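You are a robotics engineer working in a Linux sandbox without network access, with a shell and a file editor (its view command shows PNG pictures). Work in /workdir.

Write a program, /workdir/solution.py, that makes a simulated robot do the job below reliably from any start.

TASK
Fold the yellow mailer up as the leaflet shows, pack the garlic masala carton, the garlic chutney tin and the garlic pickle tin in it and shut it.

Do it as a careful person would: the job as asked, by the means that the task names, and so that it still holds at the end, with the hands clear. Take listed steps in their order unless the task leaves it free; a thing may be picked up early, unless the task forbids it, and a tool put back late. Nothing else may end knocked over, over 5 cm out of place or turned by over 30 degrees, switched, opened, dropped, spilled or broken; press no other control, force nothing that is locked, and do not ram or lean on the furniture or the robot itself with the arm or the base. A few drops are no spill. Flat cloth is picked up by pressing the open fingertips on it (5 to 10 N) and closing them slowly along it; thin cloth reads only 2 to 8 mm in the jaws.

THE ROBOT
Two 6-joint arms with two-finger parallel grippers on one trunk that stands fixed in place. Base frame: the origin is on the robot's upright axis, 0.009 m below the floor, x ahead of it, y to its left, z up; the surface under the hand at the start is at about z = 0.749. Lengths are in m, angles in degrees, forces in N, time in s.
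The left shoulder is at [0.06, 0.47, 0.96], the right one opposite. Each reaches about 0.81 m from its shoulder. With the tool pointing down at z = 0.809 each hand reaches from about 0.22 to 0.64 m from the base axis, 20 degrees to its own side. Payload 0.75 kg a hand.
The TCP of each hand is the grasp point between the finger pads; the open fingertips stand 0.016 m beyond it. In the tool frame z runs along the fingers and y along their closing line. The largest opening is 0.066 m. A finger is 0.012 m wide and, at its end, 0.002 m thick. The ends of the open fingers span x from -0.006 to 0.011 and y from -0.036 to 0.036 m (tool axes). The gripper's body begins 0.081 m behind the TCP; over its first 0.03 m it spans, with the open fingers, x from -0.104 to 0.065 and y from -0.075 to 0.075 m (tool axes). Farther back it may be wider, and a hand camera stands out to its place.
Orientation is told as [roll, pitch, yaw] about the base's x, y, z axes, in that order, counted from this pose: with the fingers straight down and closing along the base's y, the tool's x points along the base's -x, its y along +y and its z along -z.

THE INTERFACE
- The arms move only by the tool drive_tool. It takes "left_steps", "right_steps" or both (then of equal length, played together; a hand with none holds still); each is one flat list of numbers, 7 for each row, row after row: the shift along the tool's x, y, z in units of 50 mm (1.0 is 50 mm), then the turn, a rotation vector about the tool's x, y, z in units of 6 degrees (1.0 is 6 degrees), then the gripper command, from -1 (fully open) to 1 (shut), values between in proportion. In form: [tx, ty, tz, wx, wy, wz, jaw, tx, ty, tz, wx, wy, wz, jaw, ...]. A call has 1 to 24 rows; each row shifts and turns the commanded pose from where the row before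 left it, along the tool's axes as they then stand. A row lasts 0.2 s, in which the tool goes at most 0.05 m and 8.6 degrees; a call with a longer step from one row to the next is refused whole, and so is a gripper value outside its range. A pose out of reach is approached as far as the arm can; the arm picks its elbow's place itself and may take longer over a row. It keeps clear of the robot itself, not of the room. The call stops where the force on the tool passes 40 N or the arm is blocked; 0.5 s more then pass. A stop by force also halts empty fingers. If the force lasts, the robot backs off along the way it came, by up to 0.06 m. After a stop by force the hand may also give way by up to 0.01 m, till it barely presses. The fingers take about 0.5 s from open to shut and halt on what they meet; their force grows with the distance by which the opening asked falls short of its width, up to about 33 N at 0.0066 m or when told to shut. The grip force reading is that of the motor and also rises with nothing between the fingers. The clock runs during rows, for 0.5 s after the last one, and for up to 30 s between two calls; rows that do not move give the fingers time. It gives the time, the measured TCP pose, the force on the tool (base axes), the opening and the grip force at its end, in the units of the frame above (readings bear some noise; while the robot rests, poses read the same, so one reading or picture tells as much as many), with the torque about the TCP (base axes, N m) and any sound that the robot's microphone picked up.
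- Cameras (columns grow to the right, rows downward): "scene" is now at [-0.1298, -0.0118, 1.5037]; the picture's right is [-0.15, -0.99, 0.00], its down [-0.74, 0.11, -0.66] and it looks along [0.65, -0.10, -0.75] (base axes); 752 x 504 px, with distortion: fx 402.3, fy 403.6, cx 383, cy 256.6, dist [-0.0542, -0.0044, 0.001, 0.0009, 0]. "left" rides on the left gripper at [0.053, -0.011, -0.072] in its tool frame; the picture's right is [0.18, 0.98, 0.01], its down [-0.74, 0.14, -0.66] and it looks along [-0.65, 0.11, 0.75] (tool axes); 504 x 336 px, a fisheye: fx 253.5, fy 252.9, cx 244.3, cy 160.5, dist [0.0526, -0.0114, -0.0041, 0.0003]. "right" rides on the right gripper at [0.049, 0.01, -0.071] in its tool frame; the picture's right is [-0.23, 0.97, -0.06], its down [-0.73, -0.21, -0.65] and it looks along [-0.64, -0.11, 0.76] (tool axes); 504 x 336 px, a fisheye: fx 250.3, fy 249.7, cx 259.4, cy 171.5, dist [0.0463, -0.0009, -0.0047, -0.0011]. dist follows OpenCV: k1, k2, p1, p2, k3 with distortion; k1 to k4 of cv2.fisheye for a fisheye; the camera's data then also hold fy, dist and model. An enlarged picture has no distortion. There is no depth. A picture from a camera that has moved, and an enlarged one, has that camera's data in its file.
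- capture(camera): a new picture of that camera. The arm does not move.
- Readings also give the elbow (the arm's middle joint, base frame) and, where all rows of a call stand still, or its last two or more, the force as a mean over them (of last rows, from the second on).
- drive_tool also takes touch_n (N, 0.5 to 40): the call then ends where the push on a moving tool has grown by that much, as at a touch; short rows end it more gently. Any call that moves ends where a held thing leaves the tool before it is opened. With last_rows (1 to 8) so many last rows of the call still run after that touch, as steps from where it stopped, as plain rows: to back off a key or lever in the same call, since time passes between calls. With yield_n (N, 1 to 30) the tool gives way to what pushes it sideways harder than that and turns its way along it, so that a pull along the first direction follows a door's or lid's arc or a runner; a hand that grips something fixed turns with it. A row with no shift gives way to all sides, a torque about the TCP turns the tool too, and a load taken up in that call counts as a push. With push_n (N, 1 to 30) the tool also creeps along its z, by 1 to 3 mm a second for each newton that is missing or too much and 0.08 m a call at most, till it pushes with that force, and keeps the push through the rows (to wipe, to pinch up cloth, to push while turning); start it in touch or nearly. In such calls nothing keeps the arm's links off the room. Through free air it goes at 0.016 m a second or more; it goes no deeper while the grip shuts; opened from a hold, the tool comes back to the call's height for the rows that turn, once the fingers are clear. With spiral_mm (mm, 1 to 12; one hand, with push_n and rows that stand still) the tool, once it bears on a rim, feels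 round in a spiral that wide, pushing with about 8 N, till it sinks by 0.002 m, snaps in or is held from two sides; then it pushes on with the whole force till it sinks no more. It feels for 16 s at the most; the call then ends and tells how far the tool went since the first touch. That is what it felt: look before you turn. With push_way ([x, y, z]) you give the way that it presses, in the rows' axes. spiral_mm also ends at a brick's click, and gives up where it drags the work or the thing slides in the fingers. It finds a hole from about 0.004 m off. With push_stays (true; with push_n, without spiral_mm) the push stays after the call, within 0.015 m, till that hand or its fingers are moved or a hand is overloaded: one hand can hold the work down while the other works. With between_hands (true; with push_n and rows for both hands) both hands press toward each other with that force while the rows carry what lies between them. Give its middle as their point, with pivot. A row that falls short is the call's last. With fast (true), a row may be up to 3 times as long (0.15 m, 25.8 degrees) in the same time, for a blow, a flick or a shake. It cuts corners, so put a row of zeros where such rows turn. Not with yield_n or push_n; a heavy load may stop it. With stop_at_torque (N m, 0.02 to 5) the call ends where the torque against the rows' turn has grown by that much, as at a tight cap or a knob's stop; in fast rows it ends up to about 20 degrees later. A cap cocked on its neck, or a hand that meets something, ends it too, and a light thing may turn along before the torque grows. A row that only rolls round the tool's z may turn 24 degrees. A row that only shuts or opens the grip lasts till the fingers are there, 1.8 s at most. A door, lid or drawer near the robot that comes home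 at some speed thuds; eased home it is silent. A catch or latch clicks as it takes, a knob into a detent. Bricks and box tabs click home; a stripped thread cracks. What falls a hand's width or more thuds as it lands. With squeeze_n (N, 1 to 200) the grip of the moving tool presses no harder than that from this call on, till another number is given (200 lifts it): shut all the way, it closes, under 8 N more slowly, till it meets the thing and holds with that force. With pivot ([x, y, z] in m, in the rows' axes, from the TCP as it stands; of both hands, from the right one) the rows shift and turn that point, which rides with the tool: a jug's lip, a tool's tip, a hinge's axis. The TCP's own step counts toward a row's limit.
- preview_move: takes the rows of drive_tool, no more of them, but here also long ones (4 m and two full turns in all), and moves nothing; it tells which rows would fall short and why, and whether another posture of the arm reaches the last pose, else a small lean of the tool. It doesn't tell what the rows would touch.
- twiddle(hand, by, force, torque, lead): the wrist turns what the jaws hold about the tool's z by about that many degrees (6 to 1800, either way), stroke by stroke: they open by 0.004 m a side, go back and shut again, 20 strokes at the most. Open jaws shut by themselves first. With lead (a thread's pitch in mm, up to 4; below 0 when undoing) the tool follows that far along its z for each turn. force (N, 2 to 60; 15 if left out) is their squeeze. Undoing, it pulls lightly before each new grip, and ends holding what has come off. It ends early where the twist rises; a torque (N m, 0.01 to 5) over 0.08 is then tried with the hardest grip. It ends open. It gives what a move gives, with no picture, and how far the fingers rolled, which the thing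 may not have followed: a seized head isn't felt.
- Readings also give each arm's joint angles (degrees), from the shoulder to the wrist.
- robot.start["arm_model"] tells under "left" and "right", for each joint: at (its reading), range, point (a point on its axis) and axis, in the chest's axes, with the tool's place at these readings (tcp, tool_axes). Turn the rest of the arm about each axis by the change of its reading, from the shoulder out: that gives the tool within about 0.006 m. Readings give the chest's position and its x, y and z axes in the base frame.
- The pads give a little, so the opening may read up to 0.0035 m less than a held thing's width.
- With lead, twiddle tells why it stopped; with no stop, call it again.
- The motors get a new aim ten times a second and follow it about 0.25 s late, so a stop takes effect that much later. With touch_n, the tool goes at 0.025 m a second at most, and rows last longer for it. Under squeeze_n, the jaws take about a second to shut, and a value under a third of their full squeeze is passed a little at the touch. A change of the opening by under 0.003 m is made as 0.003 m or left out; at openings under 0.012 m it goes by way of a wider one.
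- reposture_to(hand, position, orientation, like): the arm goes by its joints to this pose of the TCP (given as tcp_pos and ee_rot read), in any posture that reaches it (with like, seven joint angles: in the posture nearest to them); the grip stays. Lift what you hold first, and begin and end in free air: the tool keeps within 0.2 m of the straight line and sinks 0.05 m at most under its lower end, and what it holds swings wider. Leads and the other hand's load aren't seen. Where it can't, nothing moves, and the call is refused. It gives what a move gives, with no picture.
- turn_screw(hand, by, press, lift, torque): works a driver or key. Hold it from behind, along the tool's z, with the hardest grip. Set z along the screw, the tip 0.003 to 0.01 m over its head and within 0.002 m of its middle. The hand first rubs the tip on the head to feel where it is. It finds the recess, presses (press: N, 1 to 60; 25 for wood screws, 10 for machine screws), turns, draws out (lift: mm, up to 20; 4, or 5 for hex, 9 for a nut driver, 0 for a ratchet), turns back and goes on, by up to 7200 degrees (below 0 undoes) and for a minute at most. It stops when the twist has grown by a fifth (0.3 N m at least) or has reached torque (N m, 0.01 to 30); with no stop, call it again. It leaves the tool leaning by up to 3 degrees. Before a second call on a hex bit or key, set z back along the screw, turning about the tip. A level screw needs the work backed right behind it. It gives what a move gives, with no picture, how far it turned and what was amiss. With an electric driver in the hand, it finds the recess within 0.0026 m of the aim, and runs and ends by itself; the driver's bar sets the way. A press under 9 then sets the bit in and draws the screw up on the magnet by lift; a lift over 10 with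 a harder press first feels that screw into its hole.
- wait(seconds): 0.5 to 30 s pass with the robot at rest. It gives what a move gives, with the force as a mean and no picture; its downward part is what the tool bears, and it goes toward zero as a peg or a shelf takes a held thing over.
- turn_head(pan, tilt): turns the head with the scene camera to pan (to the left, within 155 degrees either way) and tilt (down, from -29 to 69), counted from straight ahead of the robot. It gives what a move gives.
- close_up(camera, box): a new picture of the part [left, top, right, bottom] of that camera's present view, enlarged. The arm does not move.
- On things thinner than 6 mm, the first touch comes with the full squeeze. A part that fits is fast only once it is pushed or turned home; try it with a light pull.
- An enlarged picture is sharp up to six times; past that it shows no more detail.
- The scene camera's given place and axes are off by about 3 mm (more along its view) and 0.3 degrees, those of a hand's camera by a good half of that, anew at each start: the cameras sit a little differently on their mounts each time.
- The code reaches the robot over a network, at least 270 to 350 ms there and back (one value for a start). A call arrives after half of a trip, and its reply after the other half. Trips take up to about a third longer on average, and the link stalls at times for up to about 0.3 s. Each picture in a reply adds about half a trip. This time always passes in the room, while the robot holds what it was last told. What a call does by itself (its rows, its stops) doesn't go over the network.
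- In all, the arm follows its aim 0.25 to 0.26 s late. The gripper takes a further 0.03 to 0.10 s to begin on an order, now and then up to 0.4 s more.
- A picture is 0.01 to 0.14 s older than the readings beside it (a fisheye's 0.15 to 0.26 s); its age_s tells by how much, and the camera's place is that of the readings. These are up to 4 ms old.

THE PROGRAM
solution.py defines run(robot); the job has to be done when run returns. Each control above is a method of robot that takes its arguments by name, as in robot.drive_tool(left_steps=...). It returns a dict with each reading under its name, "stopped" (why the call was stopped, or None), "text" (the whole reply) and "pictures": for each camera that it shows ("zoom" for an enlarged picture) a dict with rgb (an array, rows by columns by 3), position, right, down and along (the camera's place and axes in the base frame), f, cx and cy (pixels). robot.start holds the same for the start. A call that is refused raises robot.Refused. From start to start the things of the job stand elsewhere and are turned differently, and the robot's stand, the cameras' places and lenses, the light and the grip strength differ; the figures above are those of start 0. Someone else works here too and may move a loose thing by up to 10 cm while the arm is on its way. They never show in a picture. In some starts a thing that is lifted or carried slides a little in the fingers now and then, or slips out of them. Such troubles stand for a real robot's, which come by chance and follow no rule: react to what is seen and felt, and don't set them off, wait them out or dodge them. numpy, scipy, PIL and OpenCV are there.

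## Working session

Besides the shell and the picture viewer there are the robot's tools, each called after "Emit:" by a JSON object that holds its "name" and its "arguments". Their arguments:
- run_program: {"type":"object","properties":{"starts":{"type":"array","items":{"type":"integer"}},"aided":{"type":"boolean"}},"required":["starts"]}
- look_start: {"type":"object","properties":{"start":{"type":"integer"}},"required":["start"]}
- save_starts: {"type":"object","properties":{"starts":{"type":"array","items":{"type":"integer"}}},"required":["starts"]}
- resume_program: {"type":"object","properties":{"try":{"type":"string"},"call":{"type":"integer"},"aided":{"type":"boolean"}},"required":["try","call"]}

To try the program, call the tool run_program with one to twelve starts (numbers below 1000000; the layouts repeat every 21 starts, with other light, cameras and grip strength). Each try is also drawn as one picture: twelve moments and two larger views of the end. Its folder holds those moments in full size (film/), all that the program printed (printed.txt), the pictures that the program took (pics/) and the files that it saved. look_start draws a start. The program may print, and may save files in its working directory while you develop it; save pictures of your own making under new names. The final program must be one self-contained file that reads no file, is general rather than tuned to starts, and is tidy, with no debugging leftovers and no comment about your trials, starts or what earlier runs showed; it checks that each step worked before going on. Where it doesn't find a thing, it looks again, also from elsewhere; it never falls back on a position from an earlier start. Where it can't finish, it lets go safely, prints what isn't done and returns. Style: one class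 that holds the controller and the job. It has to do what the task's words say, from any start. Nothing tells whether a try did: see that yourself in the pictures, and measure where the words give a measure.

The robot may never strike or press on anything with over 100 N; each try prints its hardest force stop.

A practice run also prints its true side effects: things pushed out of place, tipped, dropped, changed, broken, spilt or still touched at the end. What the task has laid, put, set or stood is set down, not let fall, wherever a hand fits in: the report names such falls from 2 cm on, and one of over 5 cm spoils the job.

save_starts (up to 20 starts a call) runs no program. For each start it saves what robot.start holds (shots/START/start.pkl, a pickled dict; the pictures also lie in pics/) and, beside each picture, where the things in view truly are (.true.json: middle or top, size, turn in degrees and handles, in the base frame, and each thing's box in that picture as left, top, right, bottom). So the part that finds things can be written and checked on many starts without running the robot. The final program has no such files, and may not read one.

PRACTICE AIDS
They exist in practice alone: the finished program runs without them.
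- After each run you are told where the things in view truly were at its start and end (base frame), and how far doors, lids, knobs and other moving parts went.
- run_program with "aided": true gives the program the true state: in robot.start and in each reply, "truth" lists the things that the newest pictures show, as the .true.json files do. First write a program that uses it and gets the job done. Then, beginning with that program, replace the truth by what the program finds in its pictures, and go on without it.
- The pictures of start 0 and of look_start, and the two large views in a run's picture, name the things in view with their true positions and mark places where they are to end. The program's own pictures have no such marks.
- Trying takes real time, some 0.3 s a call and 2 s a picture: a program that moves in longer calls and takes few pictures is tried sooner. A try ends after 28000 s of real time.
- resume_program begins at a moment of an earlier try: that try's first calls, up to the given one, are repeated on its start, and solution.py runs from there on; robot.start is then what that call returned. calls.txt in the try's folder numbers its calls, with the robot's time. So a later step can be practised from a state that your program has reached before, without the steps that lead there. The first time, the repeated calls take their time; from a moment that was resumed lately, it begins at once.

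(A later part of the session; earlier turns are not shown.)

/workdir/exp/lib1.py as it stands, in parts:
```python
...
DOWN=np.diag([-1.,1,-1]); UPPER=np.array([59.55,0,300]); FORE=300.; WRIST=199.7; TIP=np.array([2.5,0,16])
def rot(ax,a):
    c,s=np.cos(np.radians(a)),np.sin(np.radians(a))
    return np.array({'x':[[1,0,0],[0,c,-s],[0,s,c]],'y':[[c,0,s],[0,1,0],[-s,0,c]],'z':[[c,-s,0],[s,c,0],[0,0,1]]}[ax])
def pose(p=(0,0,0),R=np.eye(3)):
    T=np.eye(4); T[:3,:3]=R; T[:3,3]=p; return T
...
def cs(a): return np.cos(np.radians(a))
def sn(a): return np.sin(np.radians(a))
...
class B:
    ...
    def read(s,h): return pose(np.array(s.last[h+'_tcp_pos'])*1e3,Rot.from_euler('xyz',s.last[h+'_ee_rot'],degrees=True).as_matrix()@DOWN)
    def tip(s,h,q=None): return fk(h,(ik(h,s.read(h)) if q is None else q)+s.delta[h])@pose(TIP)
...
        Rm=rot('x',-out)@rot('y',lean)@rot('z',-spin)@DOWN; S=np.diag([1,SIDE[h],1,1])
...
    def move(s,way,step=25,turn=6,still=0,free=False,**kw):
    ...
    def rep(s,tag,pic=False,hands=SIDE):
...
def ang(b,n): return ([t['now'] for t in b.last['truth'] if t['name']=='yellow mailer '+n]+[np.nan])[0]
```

```bash
cd /workdir && cat exp/lib1.py && cat exp/e3.py && ls exp tools runs
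```

```text
import numpy as np, pickle, time
from scipy.spatial.transform import Rotation as Rot
np.set_printoptions(precision=1,suppress=True,linewidth=200)
SIDE={'left':1,'right':-1}; L,R='left','right'
DOWN=np.diag([-1.,1,-1]); UPPER=np.array([59.55,0,300]); FORE=300.; WRIST=199.7; TIP=np.array([2.5,0,16])
def rot(ax,a):
    c,s=np.cos(np.radians(a)),np.sin(np.radians(a))
    return np.array({'x':[[1,0,0],[0,c,-s],[0,s,c]],'y':[[c,0,s],[0,1,0],[-s,0,c]],'z':[[c,-s,0],[s,c,0],[0,0,1]]}[ax])
def pose(p=(0,0,0),R=np.eye(3)):
    T=np.eye(4); T[:3,:3]=R; T[:3,3]=p; return T
def rv(R): return Rot.from_matrix(R).as_rotvec(degrees=True)
def cs(a): return np.cos(np.radians(a))
def sn(a): return np.sin(np.radians(a))
def fk(h,q):
    s=-SIDE[h]; R=rot('z',s*q[0])@rot('y',q[1]); p=np.array([60,470*SIDE[h],960])+R@UPPER
    R=R@rot('y',q[2]); p=p+R[:,2]*FORE
    R=R@rot('z',s*q[3])@rot('y',q[4])@rot('z',s*q[5]); return pose(p+R[:,2]*WRIST,R)
def ik(h,T):
    s=-SIDE[h]; w=T[:3,3]-T[:3,2]*WRIST-[60,470*SIDE[h],960]
    a=np.degrees(np.arctan2(w[1],w[0])); r=np.hypot(w[0],w[1]); d=np.hypot(r,w[2]); l1=np.linalg.norm(UPPER); l2=FORE
    b=np.degrees(np.arctan2(r,w[2])); u=b-np.degrees(np.arccos(np.clip((l1*l1+d*d-l2*l2)/(2*l1*d),-1,1))); f=b+np.degrees(np.arccos(np.clip((l2*l2+d*d-l1*l1)/(2*l2*d),-1,1)))
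    q2=u-np.degrees(np.arctan2(UPPER[0],UPPER[2])); M=(rot('z',a)@rot('y',f)).T@T[:3,:3]
    return np.array([s*a,q2,f-q2,s*np.degrees(np.arctan2(M[1,2],M[0,2])),np.degrees(np.arccos(M[2,2])),s*np.degrees(np.arctan2(M[2,1],-M[2,0]))])
KP=np.array([43,265,227,10,37,10.4])
def jac(h,q):
    f=lambda q:(fk(h,q)@[*TIP,1])[:3]; p=f(q)
    return np.array([f(q+d)-p for d in np.eye(6)*.01]).T/1e3/np.radians(.01)
def blend(A,B,t): return pose(A[:3,3]+(B[:3,3]-A[:3,3])*t,A[:3,:3]@Rot.from_rotvec(rv(A[:3,:3].T@B[:3,:3])*t,degrees=True).as_matrix())
class B:
    def __init__(s,robot):
        s.r=robot; s.last=robot.start; s.log=[]
        s.delta={R:np.array([0,1.02,-1.31,-.67,1.94,1.34]),L:np.array([-1.1,-.64,.44,3.91,-.23,.57])}
        s.aim={h:s.read(h) for h in SIDE}; s.want={h:ik(h,s.aim[h]) for h in SIDE}
        s.slip={h:np.zeros(6) for h in SIDE}; s.bias={h:np.zeros(6) for h in SIDE}; s.gap={h:s.last[h+'_gripper_width']*1e3 for h in SIDE}
        s.F={h:np.zeros(3) for h in SIDE}
        s.M=pose([341,27,741.3],rot('z',-3.6)); s.truth=robot.start.get('truth')
    def read(s,h): return pose(np.array(s.last[h+'_tcp_pos'])*1e3,Rot.from_euler('xyz',s.last[h+'_ee_rot'],degrees=True).as_matrix()@DOWN)
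    def tip(s,h,q=None): return fk(h,(ik(h,s.read(h)) if q is None else q)+s.delta[h])@pose(TIP)
    def at(s,h,p,out=0,lean=0,spin=90,gap=0,finger=0,F=(0,0,0)):
        Rm=rot('x',-out)@rot('y',lean)@rot('z',-spin)@DOWN; S=np.diag([1,SIDE[h],1,1])
        return s.M@S@pose(np.array(p,float)-Rm[:,1]*finger*gap/2,Rm)@S,gap,(s.M@S)[:3,:3]@F
    def move(s,way,step=25,turn=6,still=0,free=False,**kw):
        rows={h:[] for h in way}; way={h:(w if isinstance(w,list) else [w]) for h,w in way.items()}
        now={h:s.tip(h,s.want[h]) for h in way}
        for k in range(max(map(len,way.values()))):
            tg={h:w[min(k,len(w)-1)] for h,w in way.items()}
            n=int(np.ceil(max(max(np.linalg.norm((T-now[h])[:3,3])/step,np.linalg.norm(rv(now[h][:3,:3].T@T[:3,:3]))/turn,np.linalg.norm(F-s.F[h])/3,.1) for h,(T,g,F) in tg.items())))
            for h,(T,g,F) in tg.items():
                for i in range(1,n+1):
                    q=ik(h,blend(now[h],T,i/n)@pose(-TIP))-s.delta[h]
                    s.slip[h]=np.clip(s.slip[h]+(q-s.want[h])/.08,-1,1); s.want[h]=q
                    load=sn(q[1]+11)+.5*sn(q[1]+q[2]); half=np.array([.15,.2+.5*load,.37,.22,.2,.18]); mid=np.array([0,half[1]-.38,-.05,0,.15,0])
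                    A=fk(h,q-mid-s.bias[h]+half*s.slip[h]+np.degrees(jac(h,q).T@(s.F[h]+(F-s.F[h])*i/n)/KP)); D=np.linalg.inv(s.aim[h])@A; s.aim[h]=A
                    rows[h].append([*(D[:3,3]/50),*(rv(D[:3,:3])/6),1-g/33])
                now[h]=T; s.gap[h]=g; s.F[h]=F
        for h in rows: rows[h]+=[[0]*6+rows[h][-1][6:]]*still
        for i in range(0,len(rows[h]),24):
            s.last=r=s.r.drive_tool(**{h+'_steps':[float(x) for row in rows[h][i:i+24] for x in row] for h in rows},**kw)
            extra=[l for l in r['text'].split('\n') if l and not l.startswith(('left_','right_','clock','chest','head')) and 'joints allow' not in l]
            if extra: print('  !',extra)
            if r['stopped'] or 'out of reach' in r['text']:
                for h in rows: s.aim[h]=s.read(h); s.want[h]=ik(h,s.aim[h]); s.F[h]=np.zeros(3)
                return False
        if free:
            for h in rows: s.bias[h]+=.7*(ik(h,s.read(h))-s.want[h])
        return True
    def rep(s,tag,pic=False,hands=SIDE):
        r=s.last
        if pic:
            c=s.r.start['pictures']['scene'] if 'scene' in s.r.start.get('pictures',{}) else s.__dict__.get('cam') or s.r.capture(camera='scene')['pictures']['scene']; s.cam=c
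            d=(s.M@[20,0,50,1])[:3]/1e3-c['position']; u=c['cx']+c['f']*(d@c['right'])/(d@c['along']); v=c['cy']+c['f']*(d@c['down'])/(d@c['along'])
            r=s.r.close_up(camera='scene',box=[int(u-114),int(v-76),int(u+114),int(v+76)]) if pic==1 else s.r.capture(camera=pic)
        o=f"{tag} t{s.last['clock']}"
        for h in hands:
            p=(np.linalg.inv(s.M)@s.tip(h))[:3,3]; w=(np.linalg.inv(s.M)@s.tip(h,s.want[h]))[:3,3]
            o+=f" {h[0]}{p}e{p-w}"
        for t in sorted(r.get('truth',[]),key=lambda t:t['name']):
            if t['name']=='yellow mailer': o+=f" M{(np.linalg.inv(s.M)@[*np.array(t['centre'])*1e3,1])[:3].round()} y{t['yaw']+90:.0f} t{t['tilt']}"
            elif 'now' in t and abs(t['now'])>.5: o+=' '+''.join(w[0] for w in t['name'].split()[2:])+f"{t['now']:.0f}"
        print(' '.join(o.split()))
def sync(b):
    t=[t for t in b.r.capture(camera='scene')['truth'] if t['name']=='yellow mailer'][0]; b.M=pose([*np.array(t['centre'][:2])*1e3,741.3],rot('z',t['yaw']+90))
def ang(b,n): return ([t['now'] for t in b.last['truth'] if t['name']=='yellow mailer '+n]+[np.nan])[0]
def run(robot):
    b=B(robot)
    both=lambda x,y,z,F=(0,0,0):{h:b.at(h,[x,y,z],out=25,F=F) for h in SIDE}
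    b.move(both(20,120,100),free=True); b.move(both(20,70,15),free=True)
    b.move(both(20,70,3),step=4); b.move(both(20,70,3,(0,0,-3)))
    b.move(both(100,70,3,(0,0,-3)),step=6);  b.move(both(100,70,20),step=6)
    sync(b)
    hold=lambda z,F=(0,0,0):b.at(L,[0,60,z],out=35,lean=0,gap=50,F=F)
    def two(x,y,z,tilt,roll=0,yaw=0,F=(0,0,0),g=40):
        Rm=rot('z',yaw)@rot('y',roll)@rot('x',-tilt)@rot('z',-90)@DOWN; S=np.diag([1,-1,1,1])
        return b.M@S@pose(np.array([x,y,z])+Rm[:,1]*g/2+Rm[:,0]*5.5,Rm)@S,g,(b.M@S)[:3,:3]@F
    b.move({L:hold(15),R:two(-10,240,15,5)},free=True); b.rep('pre',R)
    b.move({L:[hold(4),hold(4,(0,0,-14))]},step=3)
    def under(x,y,N=2,g=40):
        F=(0,-N,0)
        b.move({R:[two(x,y+17,15,3,0,8,g=g),two(x,y+8,-4,3,0,8,g=g),two(x,y,-3,3,0,8,g=g),two(x,y,-2,3,0,8,F,g=g)]},step=4); b.rep(f'push',0,[R])
        b.move({R:[two(x,y,10,8,15,8,F,g=g),two(x,y,12,45,15,-5,F,g=g),two(x,y,12,45,15,-15,(0,-1,0),g=g),two(x,y-10,25,45,15,-15,g=g),two(x,y-23,25,45,g=g)]},step=4,turn=7); b.rep(f'up',1,[R])
    under(-10,228)
    arc=lambda a,r=50:two(-20,98+r*cs(a)+2*sn(a),r*sn(a)-2*cs(a),50 if a<100 else 50-(a-100)*.7)
    a0=15
    for a in(45,90,110,130,150):
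        b.move({R:[arc(t) for t in np.linspace(a0,a,8)]},step=8); b.rep(f'push{a}',1,[R])
        a0=max(12,a-110)
        b.move({R:[arc(t) for t in np.linspace(a,a0,8)]},step=8); b.rep(f'back{a0}',1,[R])
    b.move({R:two(-20,240,12,50)},step=8); b.rep('away',1)
    b.last=robot.wait(seconds=20); b.rep('wait')
    b.move({R:two(-100,200,15,5)},free=True)
    under(-100,151,1.5,30)
    b.move({R:[two(-112,110,15,50,g=0),two(-112,80,15,50,g=0)]},step=6); b.rep('in',1)
    arc=lambda a,r=50:two(-61.5-r*cs(a)-4*sn(a),82,r*sn(a),50,roll=-min(a/2,30),g=0)
    a0=15
    for a in(90,120,150):
        b.move({R:[arc(t) for t in np.linspace(a0,a,8)]},step=8); b.rep(f'push{a}',1,[R])
        a0=max(15,a-110)
        b.move({R:[arc(t) for t in np.linspace(a,a0,8)]},step=8); b.rep(f'back{a0}',1,[R])
exp:
e1.py
e2.py
e3.py
e4.py
lib0.py
lib1.py

runs:
002_start0
003_start0
004_start0
004_start3
005_start3
006_start3
007_start3
008_start3
009_start3
010_start3
011_start3
012_start3
013_start3
014_start3
015_start3

tools:
calfit.py
flatfit.py
fric.py
kin.py
mont.py
rect.py
```

```bash
cd /workdir && cat runs/015_start3/printed.txt; ls runs/015_start3 runs/015_start3/pics; cat runs/014_start3/printed.txt; ls src v pics | head -40
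```

```text
pre t16.8 l[ 0.6 59.8 13.9]e[ 0.6 -0.2 -1.1] r[ 10.3 -242.8 12.6]e[ 0.3 2.7 -1.9] M[ 0. 0. -0.] y-7 t0
push t23.4 r[ 6.4 -234.7 -1.4]e[-2.6 1.5 0.9] M[ 0. 0. -0.] y-7 t0
up t28.3 r[ 7.8 -208.2 21.1]e[-2.2 0.7 -0. ] M[ 2. 2. -0.] y-6 t0
push45 t32.7 r[ -0.6 -138.4 28.6]e[-0.6 -0.1 -1.2] M[ 2. 2. -0.] y-6 t0
back12 t35.6 r[ -2.3 -151.3 5.3]e[-2.3 -0.5 1.1] M[ 2. 2. -0.] y-6 t0
push90 t40.1 r[ -0.2 -105.5 46.3]e[-0.2 -2. 0.5] M[ 2. 2. -0.] y-6 t0
back12 t44.5 r[ -1.4 -151.3 5.5]e[-1.4 -0.5 1.3] M[ 2. 2. -0.] y-6 t0
push110 t49.0 r[ 0.3 -88.6 44.8]e[ 0.3 -1.8 0.8] M[ 2. 2. -0.] y-6 t0
back12 t53.4 r[ -0.7 -151. 5.5]e[-0.7 -0.2 1.2] M[ 2. 2. -0.] y-6 t0
push130 t57.9 r[ 0.4 -73.2 37. ]e[ 0.4 -1. 0. ] M[ 2. 2. -0.] y-6 t0
back20 t62.3 r[ -0.5 -149.1 12.2]e[-0.5 0.1 1.2] M[ 2. 2. -0.] y-6 t0
push150 t68.0 r[ 1.4 -64.5 24.6]e[ 1.4 -3.5 -0.7] M[ 2. 2. -0.] y-6 t0
back40 t72.4 r[ -0.5 -141. 26.7]e[-0.5 0.2 0.3] M[ 2. 2. -0.] y-6 t0
away t76.7 l[ 0.3 60.5 6. ]e[0.3 0.5 2. ] r[ -1.7 -242.5 8.8]e[-1.7 1. 1. ] M[ 2. 2. -0.] y-6 t0
wait t98.2 l[ 0.3 60.5 6. ]e[0.3 0.5 2. ] r[ -1.9 -242.5 8.7]e[-1.9 1. 0.9] M[ 2. 2. -0.] y-6 t0
push t105.1 r[ -87.6 -156.1 -0.8]e[-1.7 2.4 1.5] M[ 2. 2. -0.] y-6 t0
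up t110.0 r[ -85.6 -130.9 21.9]e[-0.6 1. 0.8] M[ 2. 2. -0.] y-6 t0
in t113.8 l[ 0.4 60.5 6. ]e[0.4 0.5 2. ] r[-111.4 -82.9 11.5]e[0.6 0.6 0.7] M[ 2. 2. -0.] y-6 t0
  ! ['right hand out of reach, approached as far as the arm can: row 3 (row 3: joint 6 at its end (1 is at the shoulder); short by 0.006 m and 3.0 degrees)']
push90 t115.8 r[-109.5 -84.4 9.3]e[0. 0. 0.] M[ 2. 2. -0.] y-6 t0
  ! ['right hand out of reach, approached as far as the arm can: row 1 (row 1: joint 6 at its end (1 is at the shoulder); short by 0.006 m and 2.0 degrees)']
back15 t117.5 r[-109.7 -83.7 12. ]e[0. 0. 0.] M[ 2. 2. -0.] y-6 t0
  ! ['right hand out of reach, approached as far as the arm can: row 2 (row 2: joint 6 at its end (1 is at the shoulder); short by 0.014 m and 5.0 degrees)']
push120 t119.5 r[-110.3 -86.2 10.7]e[0. 0. 0.] M[ 2. 2. -0.] y-6 t0
  ! ['right hand out of reach, approached as far as the arm can: row 1 (row 1: joint 6 at its end (1 is at the shoulder); short by 0.007 m and 2.0 degrees)']
back15 t121.1 r[-107.8 -88.6 10.5]e[0. 0. 0.] M[ 2. 2. -0.] y-6 t0
  ! ['right hand out of reach, approached as far as the arm can: row 2 (row 2: joint 6 at its end (1 is at the shoulder); short by 0.012 m and 4.0 degrees)']
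push150 t122.9 r[-109.1 -84.8 13.5]e[0. 0. 0.] M[ 2. 2. -0.] y-6 t0
  ! ['right hand out of reach, approached as far as the arm can: row 2 (row 2: joint 6 at its end (1 is at the shoulder); short by 0.006 m and 3.0 degrees)']
back40 t124.9 r[-99.3 -81.5 16.5]e[0. 0. 0.] M[ 2. 2. -0.] y-6 t0
runs/015_start3:
calls.txt
film
film.png
pics
printed.txt
solution.py

runs/015_start3/pics:
000_left.json
000_left.png
000_right.json
000_right.png
000_scene.json
000_scene.png
009_scene.json
009_scene.png
011_right.json
011_right.png
017_zoom.json
017_zoom.png
019_zoom.json
019_zoom.png
022_zoom.json
022_zoom.png
024_zoom.json
024_zoom.png
027_zoom.json
027_zoom.png
029_zoom.json
029_zoom.png
032_zoom.json
032_zoom.png
034_zoom.json
034_zoom.png
037_zoom.json
037_zoom.png
040_zoom.json
040_zoom.png
042_zoom.json
042_zoom.png
045_zoom.json
045_zoom.png
052_zoom.json
052_zoom.png
055_zoom.json
055_zoom.png
057_zoom.json
057_zoom.png
059_zoom.json
059_zoom.png
061_zoom.json
061_zoom.png
064_zoom.json
064_zoom.png
066_zoom.json
066_zoom.png
068_zoom.json
068_zoom.png
pre t16.8 l[14.2 5.3 14.4]e[-0.8 0.3 -0.6] r[ 11. -242.5 13. ]e[ 1. 3. -1.6] M[ 0. 0. -0.] y-7 t0
push t23.0 r[ 5.4 -233.5 -2.2]e[-3.6 2.7 0.1] M[ 1. 0. -0.] y-7 t0
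lift t24.5 r[ 5.3 -230.7 5.2]e[-2.9 5.4 1.1] M[ 1. 0. -0.] y-7 t0 riw1 row1 rwt1
swap t26.9 r[ 11. -233.8 6.6]e[ 2.3 -6.8 3.5] M[ 1. 2. -0.] y-7 t0 riw3 row2 rwt3
up t29.6 r[ 16.9 -219. 19. ]e[ 6.9 -10.1 -2.1] M[ 1. 4. -0.] y-6 t0 riw12 row1 rwt12
off t32.3 r[ 8.2 -253. 21.7]e[-1.8 0.8 0.6] M[ 1. 4. -0.] y-6 t0
push t36.4 r[ 6.8 -230.7 -0.9]e[-2.2 5.5 1.9] M[ 1. 4. -0.] y-6 t0
lift t37.9 r[ 3.4 -223.5 6.5]e[-4.6 12.5 2.9] M[ 1. 4. -0.] y-6 t0
swap t40.1 r[ 5. -225.6 7.1]e[-3.7 1.4 4. ] M[ 1. 4. -0.] y-6 t0
up t42.9 r[ 8.6 -208.5 20.5]e[-1.4 0.3 -0.6] M[ 1. 4. -0.] y-6 t0
off t45.5 r[ 8.5 -253.2 21.6]e[-1.5 0.7 0.5] M[ 1. 4. -0.] y-6 t0
pre t49.6 l[16.7 7.2 6.2]e[1.7 2.2 2.2] r[-112.9 -29.5 16.6]e[ 2.4 -4.5 -1.9] M[ 1. 4. -0.] y-6 t0
a20 -0.0 t55.6 r[-61.6 -36.7 24.9]e[ 40.8 -11.7 1.4] M[ 1. 4. -0.] y-6 t0
off 0.0 t57.5 r[-117.8 -23.1 25.2]e[ 2.5 1.9 -0.1] M[ 1. 4. -0.] y-6 t0
a30 0.0 t63.8 r[-61.7 -34. 34. ]e[36. -9. 0.3] M[ 1. 4. -0.] y-6 t0
off 0.0 t65.9 r[-118.7 -22.1 34.6]e[ 1.6 2.9 -0.9] M[ 1. 4. -0.] y-6 t0
a40 0.0 t73.0 r[-58.1 -35.4 41.8]e[ 33.1 -10.4 -1.1] M[ 3. 3. -0.] y-6 t0
off 0.0 t75.5 r[-118.1 -23.8 44.1]e[ 2.2 1.2 -0.5] M[ 3. 3. -0.] y-6 t0
  ! ["right hand out of reach, approached as far as the arm can: row 13 (row 13: the arm would meet the robot's body; short by 0.003 m and 1.0 degrees)"]
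under t78.9 l[17.1 7.1 6.2]e[2.1 2.1 2.2] r[-114.4 -23.3 11.2]e[0. 0. 0.] M[ 3. 3. -0.] y-6 t0
pics:

src:

v:
a.png
m0.png
m12.png
m16.png
m4.png
m8.png
o.txt
```

View /workdir/start0/pics/000_scene.png

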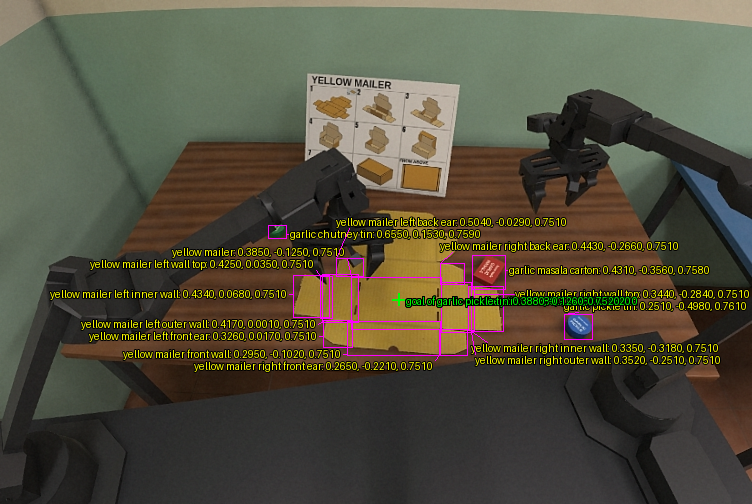

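```bash
cd /workdir && cut -c1-150 runs/014_start3/calls.txt | head -40; sed -n '/^def run/,$p' runs/014_start3/solution.py; cat shots/3/pics/000_scene.true.json | head -80
```

```text
1 4.1 s drive_tool
2 5.8 s drive_tool
3 7.5 s drive_tool
4 8.6 s drive_tool
5 12.2 s drive_tool
6 13.8 s drive_tool
7 14.1 s capture
8 16.8 s drive_tool
9 17.2 s capture
10 19.9 s drive_tool
11 23.0 s drive_tool
12 24.5 s drive_tool
13 26.9 s drive_tool
14 29.6 s drive_tool
15 30.0 s close_up
16 32.3 s drive_tool
17 36.4 s drive_tool
18 37.9 s drive_tool
19 40.1 s drive_tool
20 42.9 s drive_tool
21 43.2 s close_up
22 45.5 s drive_tool
23 49.6 s drive_tool
24 50.0 s close_up
25 52.7 s drive_tool
26 53.9 s drive_tool
27 55.6 s drive_tool
28 57.5 s drive_tool
29 60.4 s drive_tool
30 61.7 s drive_tool
31 63.8 s drive_tool
32 65.9 s drive_tool
33 69.2 s drive_tool
34 70.4 s drive_tool
35 73.0 s drive_tool
36 75.5 s drive_tool
37 78.9 s drive_tool
38 79.3 s capture
def run(robot):
    b=B(robot)
    both=lambda x,y,z,F=(0,0,0):{h:b.at(h,[x,y,z],out=25,F=F) for h in SIDE}
    b.move(both(20,120,100),free=True); b.move(both(20,70,15),free=True)
    b.move(both(20,70,3),step=4); b.move(both(20,70,3,(0,0,-3)))
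    b.move(both(100,70,3,(0,0,-3)),step=6);  b.move(both(100,70,20),step=6)
    sync(b)
    hold=lambda z,F=(0,0,0):b.at(L,[15,5,z],out=45,lean=0,F=F)
    def two(y,z,tilt,roll,yaw,F=(0,0,0),g=40):
        Rm=rot('z',yaw)@rot('y',roll)@rot('x',-tilt)@rot('z',-90)@DOWN; S=np.diag([1,-1,1,1])
        return b.M@S@pose(np.array([-10,y,z])+Rm[:,1]*g/2+Rm[:,0]*5.5,Rm)@S,g,(b.M@S)[:3,:3]@F
    b.move({L:hold(15),R:two(240,15,5,0,0)},free=True); b.rep('pre',R)
    b.move({L:[hold(4),hold(4,(0,0,-12))]},step=3)
    for t0 in(3,8):
        b.move({R:[two(245,15,t0,0,8),two(236,-2,t0,0,8),two(228,-2,t0,0,8),two(228,-2,t0,0,8,(0,-3,0))]},step=4); b.rep(f'push',0,[R])
        b.move({R:[two(228,10,t0+5,15,8,(0,-3,0))]},step=4); b.rep(f'lift',0,[R])
        b.move({R:[two(228,12,45,15,-5,(0,-3,0)),two(228,12,45,15,-15,(0,-1,0))]},step=4,turn=7); b.rep(f'swap',0,[R])
        b.move({R:[two(218,25,45,15,-15),two(205,25,45,0,0)]},step=4,turn=7); b.rep(f'up',1,[R])
        b.move({R:[two(250,25,45,0,0)]},step=8); b.rep(f'off',0,[R])
    f=lambda x,z,F=(0,0,0),t=10:b.at(R,[x,25,z],out=0,lean=-t,gap=40,finger=-1,F=F)
    b.move({R:[b.at(R,[-130,200,40],gap=40),f(-135,15)]},free=True); b.rep('pre',1)
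    N=4
    edge=lambda a:f(-61.5-64.5*cs(a),64.5*sn(a)-2,(N*cs(a)+min(a/30,1)*sn(a),0,-N*sn(a)+min(a/30,1)*cs(a)))
    for top in(20,30,40):
        b.move({R:[f(-135,15),f(-135,-2),f(-127,-2)]},step=4)
        b.move({L:hold(4,(-2,0,-12)),R:edge(0)})
        b.move({R:[edge(a) for a in range(5,top+1,5)]},step=8); b.rep(f' a{top} {ang(b,"front wall")}',0,[R])
        b.move({L:hold(4,(0,0,-12)),R:f(-140,64*sn(top))},step=4); b.rep(f' off {ang(b,"front wall")}',0,[R])
        if ang(b,'front wall')>3: break
    b.move({R:[f(-135,-2,t=18),f(-118,-2,t=18),f(-115,10,t=18),f(-108,12,t=18)]},step=3); b.rep('under',R)
    arc=lambda a,r=48:f(-61.5-r*cs(a)-2*sn(a),r*sn(a)-2*cs(a),t=18)
    a0=15
    if ang(b,'front wall')<5: return
    b.move({L:[hold(20),b.at(L,[10,75,20],out=40),b.at(L,[10,75,4],out=40,F=(0,0,-12))]},step=10)
    for a in(45,90,120,150):
        b.move({R:[arc(t) for t in np.linspace(a0,a,8)]},step=8); b.rep(f'push{a}',1,[R])
        a0=max(8,a-100)
        b.move({R:[arc(t) for t in np.linspace(a,a0,8)]},step=8); b.rep(f'back{a0}',1,[R])
    b.last=robot.wait(seconds=15); b.rep('wait',1)
{"time_s": 0.0, "things": [{"name": "yellow mailer", "centre": [0.341, 0.027, 0.741], "size": [0.196, 0.123, 0.003], "yaw": -94.0, "tilt": 0, "foot_top_z": [0.74, 0.743], "box": [341, 201, 430, 256]}, {"name": "garlic masala carton", "centre": [0.335, 0.349, 0.75], "size": [0.072, 0.046, 0.02], "yaw": -116.0, "tilt": 0, "foot_top_z": [0.74, 0.759], "box": [237, 201, 273, 231]}, {"name": "yellow mailer inside", "top": [0.345, 0.027, 0.743], "size": [0.152, 0.096], "yaw": -94.0}, {"name": "garlic chutney tin", "centre": [0.393, -0.288, 0.749], "size": [0.054, 0.054, 0.019], "yaw": -113.0, "tilt": 0, "foot_top_z": [0.74, 0.759], "box": [505, 207, 529, 230]}, {"name": "garlic pickle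 tin", "centre": [0.505, -0.345, 0.751], "size": [0.05, 0.05, 0.023], "yaw": 167.0, "tilt": 0, "foot_top_z": [0.74, 0.763], "box": [524, 174, 546, 195]}, {"name": "yellow mailer left outer wall", "centre": [0.35, 0.157, 0.741], "moves": "turns", "axis": [1.0, -0.07, 0.0], "pivot": [0.348, 0.125, 0.741], "now": 0.0, "shut_open": [90.0, 0.0], "box": [314, 197, 352, 243]}, {"name": "yellow mailer left wall top", "centre": [0.353, 0.192, 0.741], "moves": "turns", "axis": [1.0, -0.07, 0.0], "pivot": [0.352, 0.188, 0.741], "now": 0.0, "shut_open": [90.0, 0.0], "box": [313, 198, 327, 238]}, {"name": "yellow mailer left front ear", "centre": [0.258, 0.156, 0.741], "handles": [[0.264, 0.177, 0.741]], "moves": "turns", "axis": [1.0, -0.07, 0.0], "pivot": [0.254, 0.128, 0.741], "now": -0.0, "shut_open": [90.0, 0.0], "box": [314, 241, 342, 265]}, {"name": "yellow mailer right inner wall", "centre": [0.328, -0.171, 0.741], "handles": [[0.326, -0.195, 0.741]], "moves": "turns", "axis": [-1.0, 0.07, 0.0], "pivot": [0.33, -0.14, 0.741], "now": 0.0, "shut_open": [90.0, 0.0], "box": [455, 217, 484, 262]}, {"name": "yellow mailer right wall top", "centre": [0.33, -0.137, 0.741], "moves": "turns", "axis": [-1.0, 0.07, 0.0], "pivot": [0.33, -0.134, 0.741], "now": 0.0, "shut_open": [90.0, 0.0], "box": [452, 216, 458, 259]}, {"name": "yellow mailer front wall", "centre": [0.249, 0.034, 0.741], "moves": "turns", "axis": [0.07, 1.0, 0.0], "pivot": [0.28, 0.031, 0.741], "now": 0.0, "shut_open": [90.0, 0.0], "box": [336, 243, 424, 274]}, {"name": "yellow mailer left back ear", "centre": [0.441, 0.143, 0.741], "handles": [[0.439, 0.165, 0.741]], "moves": "turns", "axis": [1.0, -0.07, 0.0], "pivot": [0.441, 0.115, 0.741], "now": 0.0, "shut_open": [90.0, 0.0], "box": [332, 181, 357, 200]}, {"name": "yellow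 mailer right outer wall", "centre": [0.332, -0.102, 0.741], "moves": "turns", "axis": [-1.0, 0.07, 0.0], "pivot": [0.334, -0.071, 0.741], "now": 0.0, "shut_open": [90.0, 0.0], "box": [425, 211, 456, 260]}, {"name": "yellow mailer left inner wall", "centre": [0.355, 0.226, 0.741], "handles": [[0.357, 0.249, 0.741]], "moves": "turns", "axis": [1.0, -0.07, 0.0], "pivot": [0.353, 0.195, 0.741], "now": 0.0, "shut_open": [90.0, 0.0], "box": [288, 195, 324, 237]}, {"name": "yellow mailer back wall", "centre": [0.434, 0.021, 0.741], "moves": "turns", "axis": [-0.07, -1.0, 0.0], "pivot": [0.403, 0.023, 0.741], "now": -0.0, "shut_open": [90.0, 0.0], "box": [353, 181, 432, 211]}, {"name": "yellow mailer right front ear", "centre": [0.241, -0.089, 0.741], "handles": [[0.244, -0.111, 0.741]], "moves": "turns", "axis": [-1.0, 0.07, 0.0], "pivot": [0.241, -0.061, 0.741], "now": -0.0, "shut_open": [90.0, 0.0], "box": [421, 256, 448, 277]}]}
```

```bash
cd /workdir && python - <<'E'
s=open('exp/lib1.py').read()
print('def sync' in s)
E
cat > exp/e5.py <<'E'
def run(robot):
    b=B(robot); sync(b)
    def two(x,y,z,tilt,roll=0,yaw=0,F=(0,0,0),g=40):
        Rm=rot('z',yaw)@rot('y',roll)@rot('x',-tilt)@rot('z',-90)@DOWN; S=np.diag([1,-1,1,1])
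        return b.M@S@pose(np.array([x,y,z])+Rm[:,1]*g/2+Rm[:,0]*5.5,Rm)@S,g,(b.M@S)[:3,:3]@F
    b.rep('s',1,[R])
    b.move({R:[two(-15,195,30,45),two(-20,180,35,45)]},step=5); b.rep('a',1,[R])
    b.move({R:[two(-20,165,30,45),two(-20,145,25,45)]},step=5); b.rep('b',1,[R])
    arc=lambda a,r=50:two(-20,98+r*cs(a)+2*sn(a),r*sn(a)-2*cs(a),45 if a<100 else 45-(a-100)*.7)
    a0=30
    for a in(65,90,110,130,150):
        b.move({R:[arc(t) for t in np.linspace(a0,a,8)]},step=8); b.rep(f'push{a}',1,[R])
        a0=max(20,a-90)
        b.move({R:[arc(t) for t in np.linspace(a,a0,8)]},step=8); b.rep(f'back{a0}',1,[R])
    b.move({R:two(-20,240,12,45)},step=8); b.rep('away',1)
    b.last=robot.wait(seconds=20); b.rep('wait')
E
grep -n "def sync" exp/*.py; cat exp/lib1.py exp/e5.py > solution.py; grep -c "def sync" solution.py
```

```text
True
exp/lib1.py:81:def sync(b):
1
```

Emit:
{"name": "resume_program", "arguments": {"try": "014_start3", "call": 14, "aided": true}}

```text
start 3: the program ran to its end; ended at 105 s after 30 calls; force stops 0; side effects: parcel is still touched; picture: runs/016_start3/film.png
truly, at the start (base frame, m): yellow mailer middle [0.341, 0.027, 0.741], turned -94.0 degrees; garlic masala carton middle [0.335, 0.349, 0.75], turned -116.0 degrees; yellow mailer inside top [0.345, 0.027, 0.743], turned -94.0 degrees; garlic chutney tin middle [0.393, -0.288, 0.749], turned -113.0 degrees; garlic pickle tin middle [0.505, -0.345, 0.751], turned 167.0 degrees; yellow mailer left outer wall middle [0.35, 0.157, 0.741], turned to 0.0 degrees (shut 90.0, open 0.0); yellow mailer left wall top middle [0.353, 0.192, 0.741], turned to 0.0 degrees (shut 90.0, open 0.0); yellow mailer left front ear middle [0.258, 0.156, 0.741],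 turned to -0.0 degrees (shut 90.0, open 0.0); yellow mailer right inner wall middle [0.328, -0.171, 0.741], turned to 0.0 degrees (shut 90.0, open 0.0); yellow mailer right wall top middle [0.33, -0.137, 0.741], turned to 0.0 degrees (shut 90.0, open 0.0); yellow mailer front wall middle [0.249, 0.034, 0.741], turned to 0.0 degrees (shut 90.0, open 0.0); yellow mailer left back ear middle [0.441, 0.143, 0.741], turned to 0.0 degrees (shut 90.0, open 0.0); yellow mailer right outer wall middle [0.332, -0.102, 0.741], turned to 0.0 degrees (shut 90.0, open 0.0); yellow mailer left inner wall middle [0.355, 0.226, 0.741], turned to 0.0 degrees (shut 90.0, open 0.0); yellow mailer back wall middle [0.434, 0.021, 0.741], turned to -0.0 degrees (shut 90.0, open 0.0); yellow mailer right front ear middle [0.241, -0.089, 0.741], turned to -0.0 degrees (shut 90.0, open 0.0)
truly, at the end (base frame, m): yellow mailer middle [0.409, 0.037, 0.741], turned -97.0 degrees; garlic masala carton middle [0.335, 0.349, 0.75], turned -116.0 degrees; yellow mailer inside top [0.413, 0.036, 0.743], turned -97.0 degrees; garlic chutney tin middle [0.393, -0.288, 0.749], turned -113.0 degrees; garlic pickle tin middle [0.505, -0.345, 0.751], turned 167.0 degrees; yellow mailer back wall middle [0.501, 0.026, 0.741], turned to 0.0 degrees (shut 90.0, open 0.0); yellow mailer front wall middle [0.317, 0.048, 0.741], turned to 0.1 degrees (shut 90.0, open 0.0); yellow mailer left outer wall middle [0.424, 0.166, 0.742], turned to 0.2 degrees (shut 90.0, open 0.0); yellow mailer right outer wall middle [0.396, -0.072, 0.771], turned to 69.7 degrees (shut 90.0, open 0.0); yellow mailer left back ear middle [0.514, 0.148, 0.741], turned to 0.1 degrees (shut 90.0, open 0.0); yellow mailer right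 wall top middle [0.395, -0.084, 0.804], turned to 2.9 degrees (shut 90.0, open 0.0); yellow mailer right inner wall middle [0.395, -0.083, 0.838], turned to 19.3 degrees (shut 90.0, open 0.0); yellow mailer left front ear middle [0.332, 0.169, 0.741], turned to 0.0 degrees (shut 90.0, open 0.0); yellow mailer left wall top middle [0.428, 0.201, 0.742], turned to 0.0 degrees (shut 90.0, open 0.0); yellow mailer right front ear middle [0.304, -0.074, 0.741], turned to 0.1 degrees (shut 90.0, open 0.0); yellow mailer right back ear middle [0.486, -0.095, 0.741], turned to 0.1 degrees (shut 90.0, open 0.0)
truly, parts that move: yellow mailer left outer wall turns from 90 (shut) to 0 (open) degrees: 0 at the start, 0 to 0.2 on the way, 0.2 at the end; yellow mailer left wall top turns from 90 (shut) to 0 (open) degrees: 0 at the start, 0 to 0 on the way, 0 at the end; yellow mailer left front ear turns from 90 (shut) to 0 (open) degrees: -0 at the start, -0 to -0 on the way, 0 at the end; yellow mailer right inner wall turns from 90 (shut) to 0 (open) degrees: 0 at the start, 0 to 33.6 on the way, 19.3 at the end; yellow mailer right wall top turns from 90 (shut) to 0 (open) degrees: 0 at the start, 0 to 11.9 on the way, 2.9 at the end; yellow mailer front wall turns from 90 (shut) to 0 (open) degrees: 0 at the start, 0 to 0.1 on the way, 0.1 at the end; yellow mailer left back ear turns from 90 (shut) to 0 (open) degrees: 0 at the start, 0 to 0.1 on the way, 0.1 at the end; yellow mailer right outer wall turns from 90 (shut) to 0 (open) degrees: 0 at the start, 0 to 128.4 on the way, 69.7 at the end
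s t29.6 r[ 11.6 -223.9 18.8]e[0. 0. 0.] M[ 0. 0. -0.] y-6 t0 riw12 row1 rwt12
a t34.1 r[ -4.3 -175.8 42.3]e[-4.3 8. 11.2] M[ 0. 0. -0.] y-6 t0 riw34 row20 rwt11
b t37.4 r[ -1.8 -149.2 27.6]e[-1.8 -0.3 6.5] M[ 0. 0. -0.] y-6 t0 riw23 row37 rwt6
push65 t40.4 r[ -8.2 -119.2 43.4]e[-8.2 5.7 2.8] M[ 1. 1. -0.] y-6 t0 riw20 row68 rwt4
back20 t43.4 r[ -6.6 -139.8 19.4]e[-6.6 9.8 8. ] M[ 1. 1. -0.] y-6 t0 riw20 row42 rwt4
push90 t47.9 r[ -6.9 -96.9 51.6]e[-6.9 6.9 5.5] M[ 1. 1. -0.] y-6 t0 riw20 row92 rwt4
back20 t52.4 r[ -8.9 -138.6 18.6]e[-8.9 10.9 7.3] M[ 1. 1. -0.] y-6 t0 riw20 row46 rwt3
push110 t56.9 r[ -9.1 -79. 50.4]e[-9.1 8.1 6.1] M[ 1. 1. -0.] y-6 t0 riw20 row111 rwt3
back20 t61.4 r[ -9.1 -138.2 18.3]e[-9.1 11.4 6.9] M[ 1. 1. -0.] y-6 t0 riw20 row56 rwt3
push130 t65.8 r[-10. -64.5 44.3]e[-10. 7.9 6.9] M[ 1. 1. -0.] y-6 t0 riw20 row128 rwt3
back40 t70.2 r[ -9.3 -131.5 33.7]e[-9.3 10. 7. ] M[ 1. 1. -0.] y-6 t0 riw20 row67 rwt3
push150 t74.7 r[ 10.4 -59.7 45. ]e[10.4 1.4 19.2] M[ 8. 10. -0.] y-7 t0 riw20 row125 rwt3
back60 t79.1 r[ -10.2 -116.9 44.1]e[-10.2 11.7 5.7] M[ 8. 10. -0.] y-7 t0 riw19 row70 rwt3
away t83.6 l[24.2 14. 6.1]e[ 8.9 11.2 -0.2] r[ -7.9 -231. 13.6]e[-7.9 12.9 5.4] M[ 8. 10. -0.] y-7 t0 riw19 row70 rwt3
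wait t105.1 l[24.3 13.7 6.1]e[ 9. 10.8 -0.2] r[ -8.1 -231.1 13.5]e[-8.1 12.8 5.3] M[ 8. 10. -0.] y-7 t0 riw19 row70 rwt3
```

View /workdir/runs/016_start3/film.png

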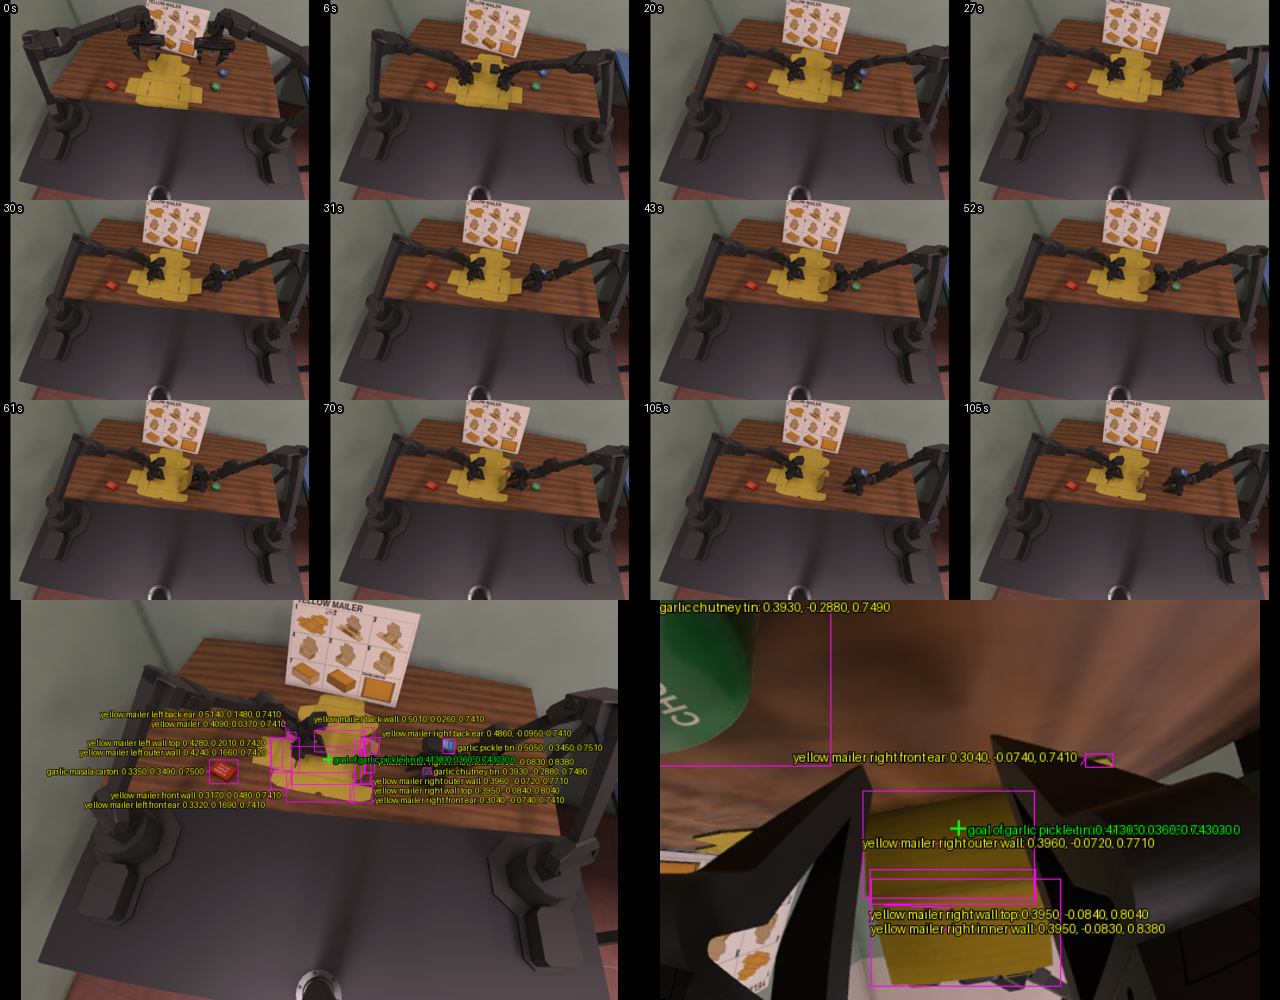

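```bash
cd /workdir && head -20 runs/016_start3/calls.txt | tail -8; wc -l runs/016_start3/calls.txt; python -c "import mujoco" 2>&1; pip list 2>/dev/null | head -40; which gcc g++ cc
```

```text
13 26.9 s drive_tool
14 29.6 s drive_tool
15 30.0 s capture
16 30.6 s capture
17 31.1 s close_up
18 34.1 s drive_tool
19 34.5 s close_up
20 37.4 s drive_tool
44 runs/016_start3/calls.txtwhich: no gcc in (/usr/local/sbin:/usr/local/bin:/usr/sbin:/usr/bin:/sbin:/bin)
which: no g++ in (/usr/local/sbin:/usr/local/bin:/usr/sbin:/usr/bin:/sbin:/bin)
which: no cc in (/usr/local/sbin:/usr/local/bin:/usr/sbin:/usr/bin:/sbin:/bin)
```

```bash
cd /workdir && python -c "
import mujoco; print(mujoco.__version__)
import importlib
for m in ['matplotlib','numba','torch','sklearn','skimage','trimesh','pyflakes','black','ruff']:
    try: print(m, importlib.import_module(m).__version__)
    except Exception as e: print(m,'no')
"; cat runs/016_start3/calls.txt | tail -26
```

```text
3.10.0
matplotlib no
numba no
torch no
sklearn no
skimage no
trimesh no
pyflakes no
black no
ruff no
19 34.5 s close_up
20 37.4 s drive_tool
21 37.8 s close_up
22 40.4 s drive_tool
23 40.8 s close_up
24 43.4 s drive_tool
25 43.9 s close_up
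26 47.9 s drive_tool
27 48.3 s close_up
28 52.4 s drive_tool
29 52.8 s close_up
30 56.9 s drive_tool
31 57.3 s close_up
32 61.4 s drive_tool
33 61.7 s close_up
34 65.8 s drive_tool
35 66.2 s close_up
36 70.2 s drive_tool
37 70.6 s close_up
38 74.7 s drive_tool
39 75.0 s close_up
40 79.1 s drive_tool
41 79.5 s close_up
42 83.6 s drive_tool
43 84.0 s close_up
44 105.1 s wait
```

```bash
cd /workdir && cat > exp/e5.py <<'E'
def run(robot):
    b=B(robot); sync(b)
    def two(x,y,z,tilt,roll=0,yaw=0,F=(0,0,0),g=40):
        Rm=rot('z',yaw)@rot('y',roll)@rot('x',-tilt)@rot('z',-90)@DOWN; S=np.diag([1,-1,1,1])
        return b.M@S@pose(np.array([x,y,z])+Rm[:,1]*g/2+Rm[:,0]*5.5,Rm)@S,g,(b.M@S)[:3,:3]@F
    def rep(t): print(t,b.last['clock'],[ang(b,'right '+n) for n in('outer wall','wall top','inner wall')],(np.linalg.inv(b.M)@b.tip(R))[:3,3])
    b.rep('s',1,[R])
    arc=lambda a,r=50:two(-20,98+r*cs(a)+2*sn(a),r*sn(a)-2*cs(a),50 if a<90 else 50-(a-90)*.5)
    def go(a0,a1): b.move({R:[arc(t) for t in np.linspace(a0,a1,6)]},step=15)
    def wait(t): b.last=robot.wait(seconds=t); rep(f'wait{t}')
    wait(30); go(90,8); rep('back'); wait(10)
    for i in range(3): go(8,90); rep('push'); go(90,8); rep('back')
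    b.move({L:b.at(L,[15,5,70],out=45)}); b.move({L:b.at(L,[0,75,60],out=45,gap=50)},free=True);b.move({L:b.at(L,[0,75,50],out=45,gap=50)},free=True);b.move({L:b.at(L,[0,75,30],out=45,gap=50)},free=True)
    b.move({L:[b.at(L,[0,75,4],out=45,gap=50),b.at(L,[0,75,4],out=45,gap=50,F=(0,0,-5))]},step=5); b.rep('held',1)
    for a in (130,150,165,178):
        go(8,90); go(90,a); rep(f'push{a}'); b.rep('p',1); go(a,90); go(90,8); rep('back')
    wait(20)
    go(8,90); go(90,178); rep('push'); wait(20); go(178,90); go(90,8); rep('back'); b.rep('end',1)
E
cat exp/lib1.py exp/e5.py > solution.py
```

```text
(no output)
```

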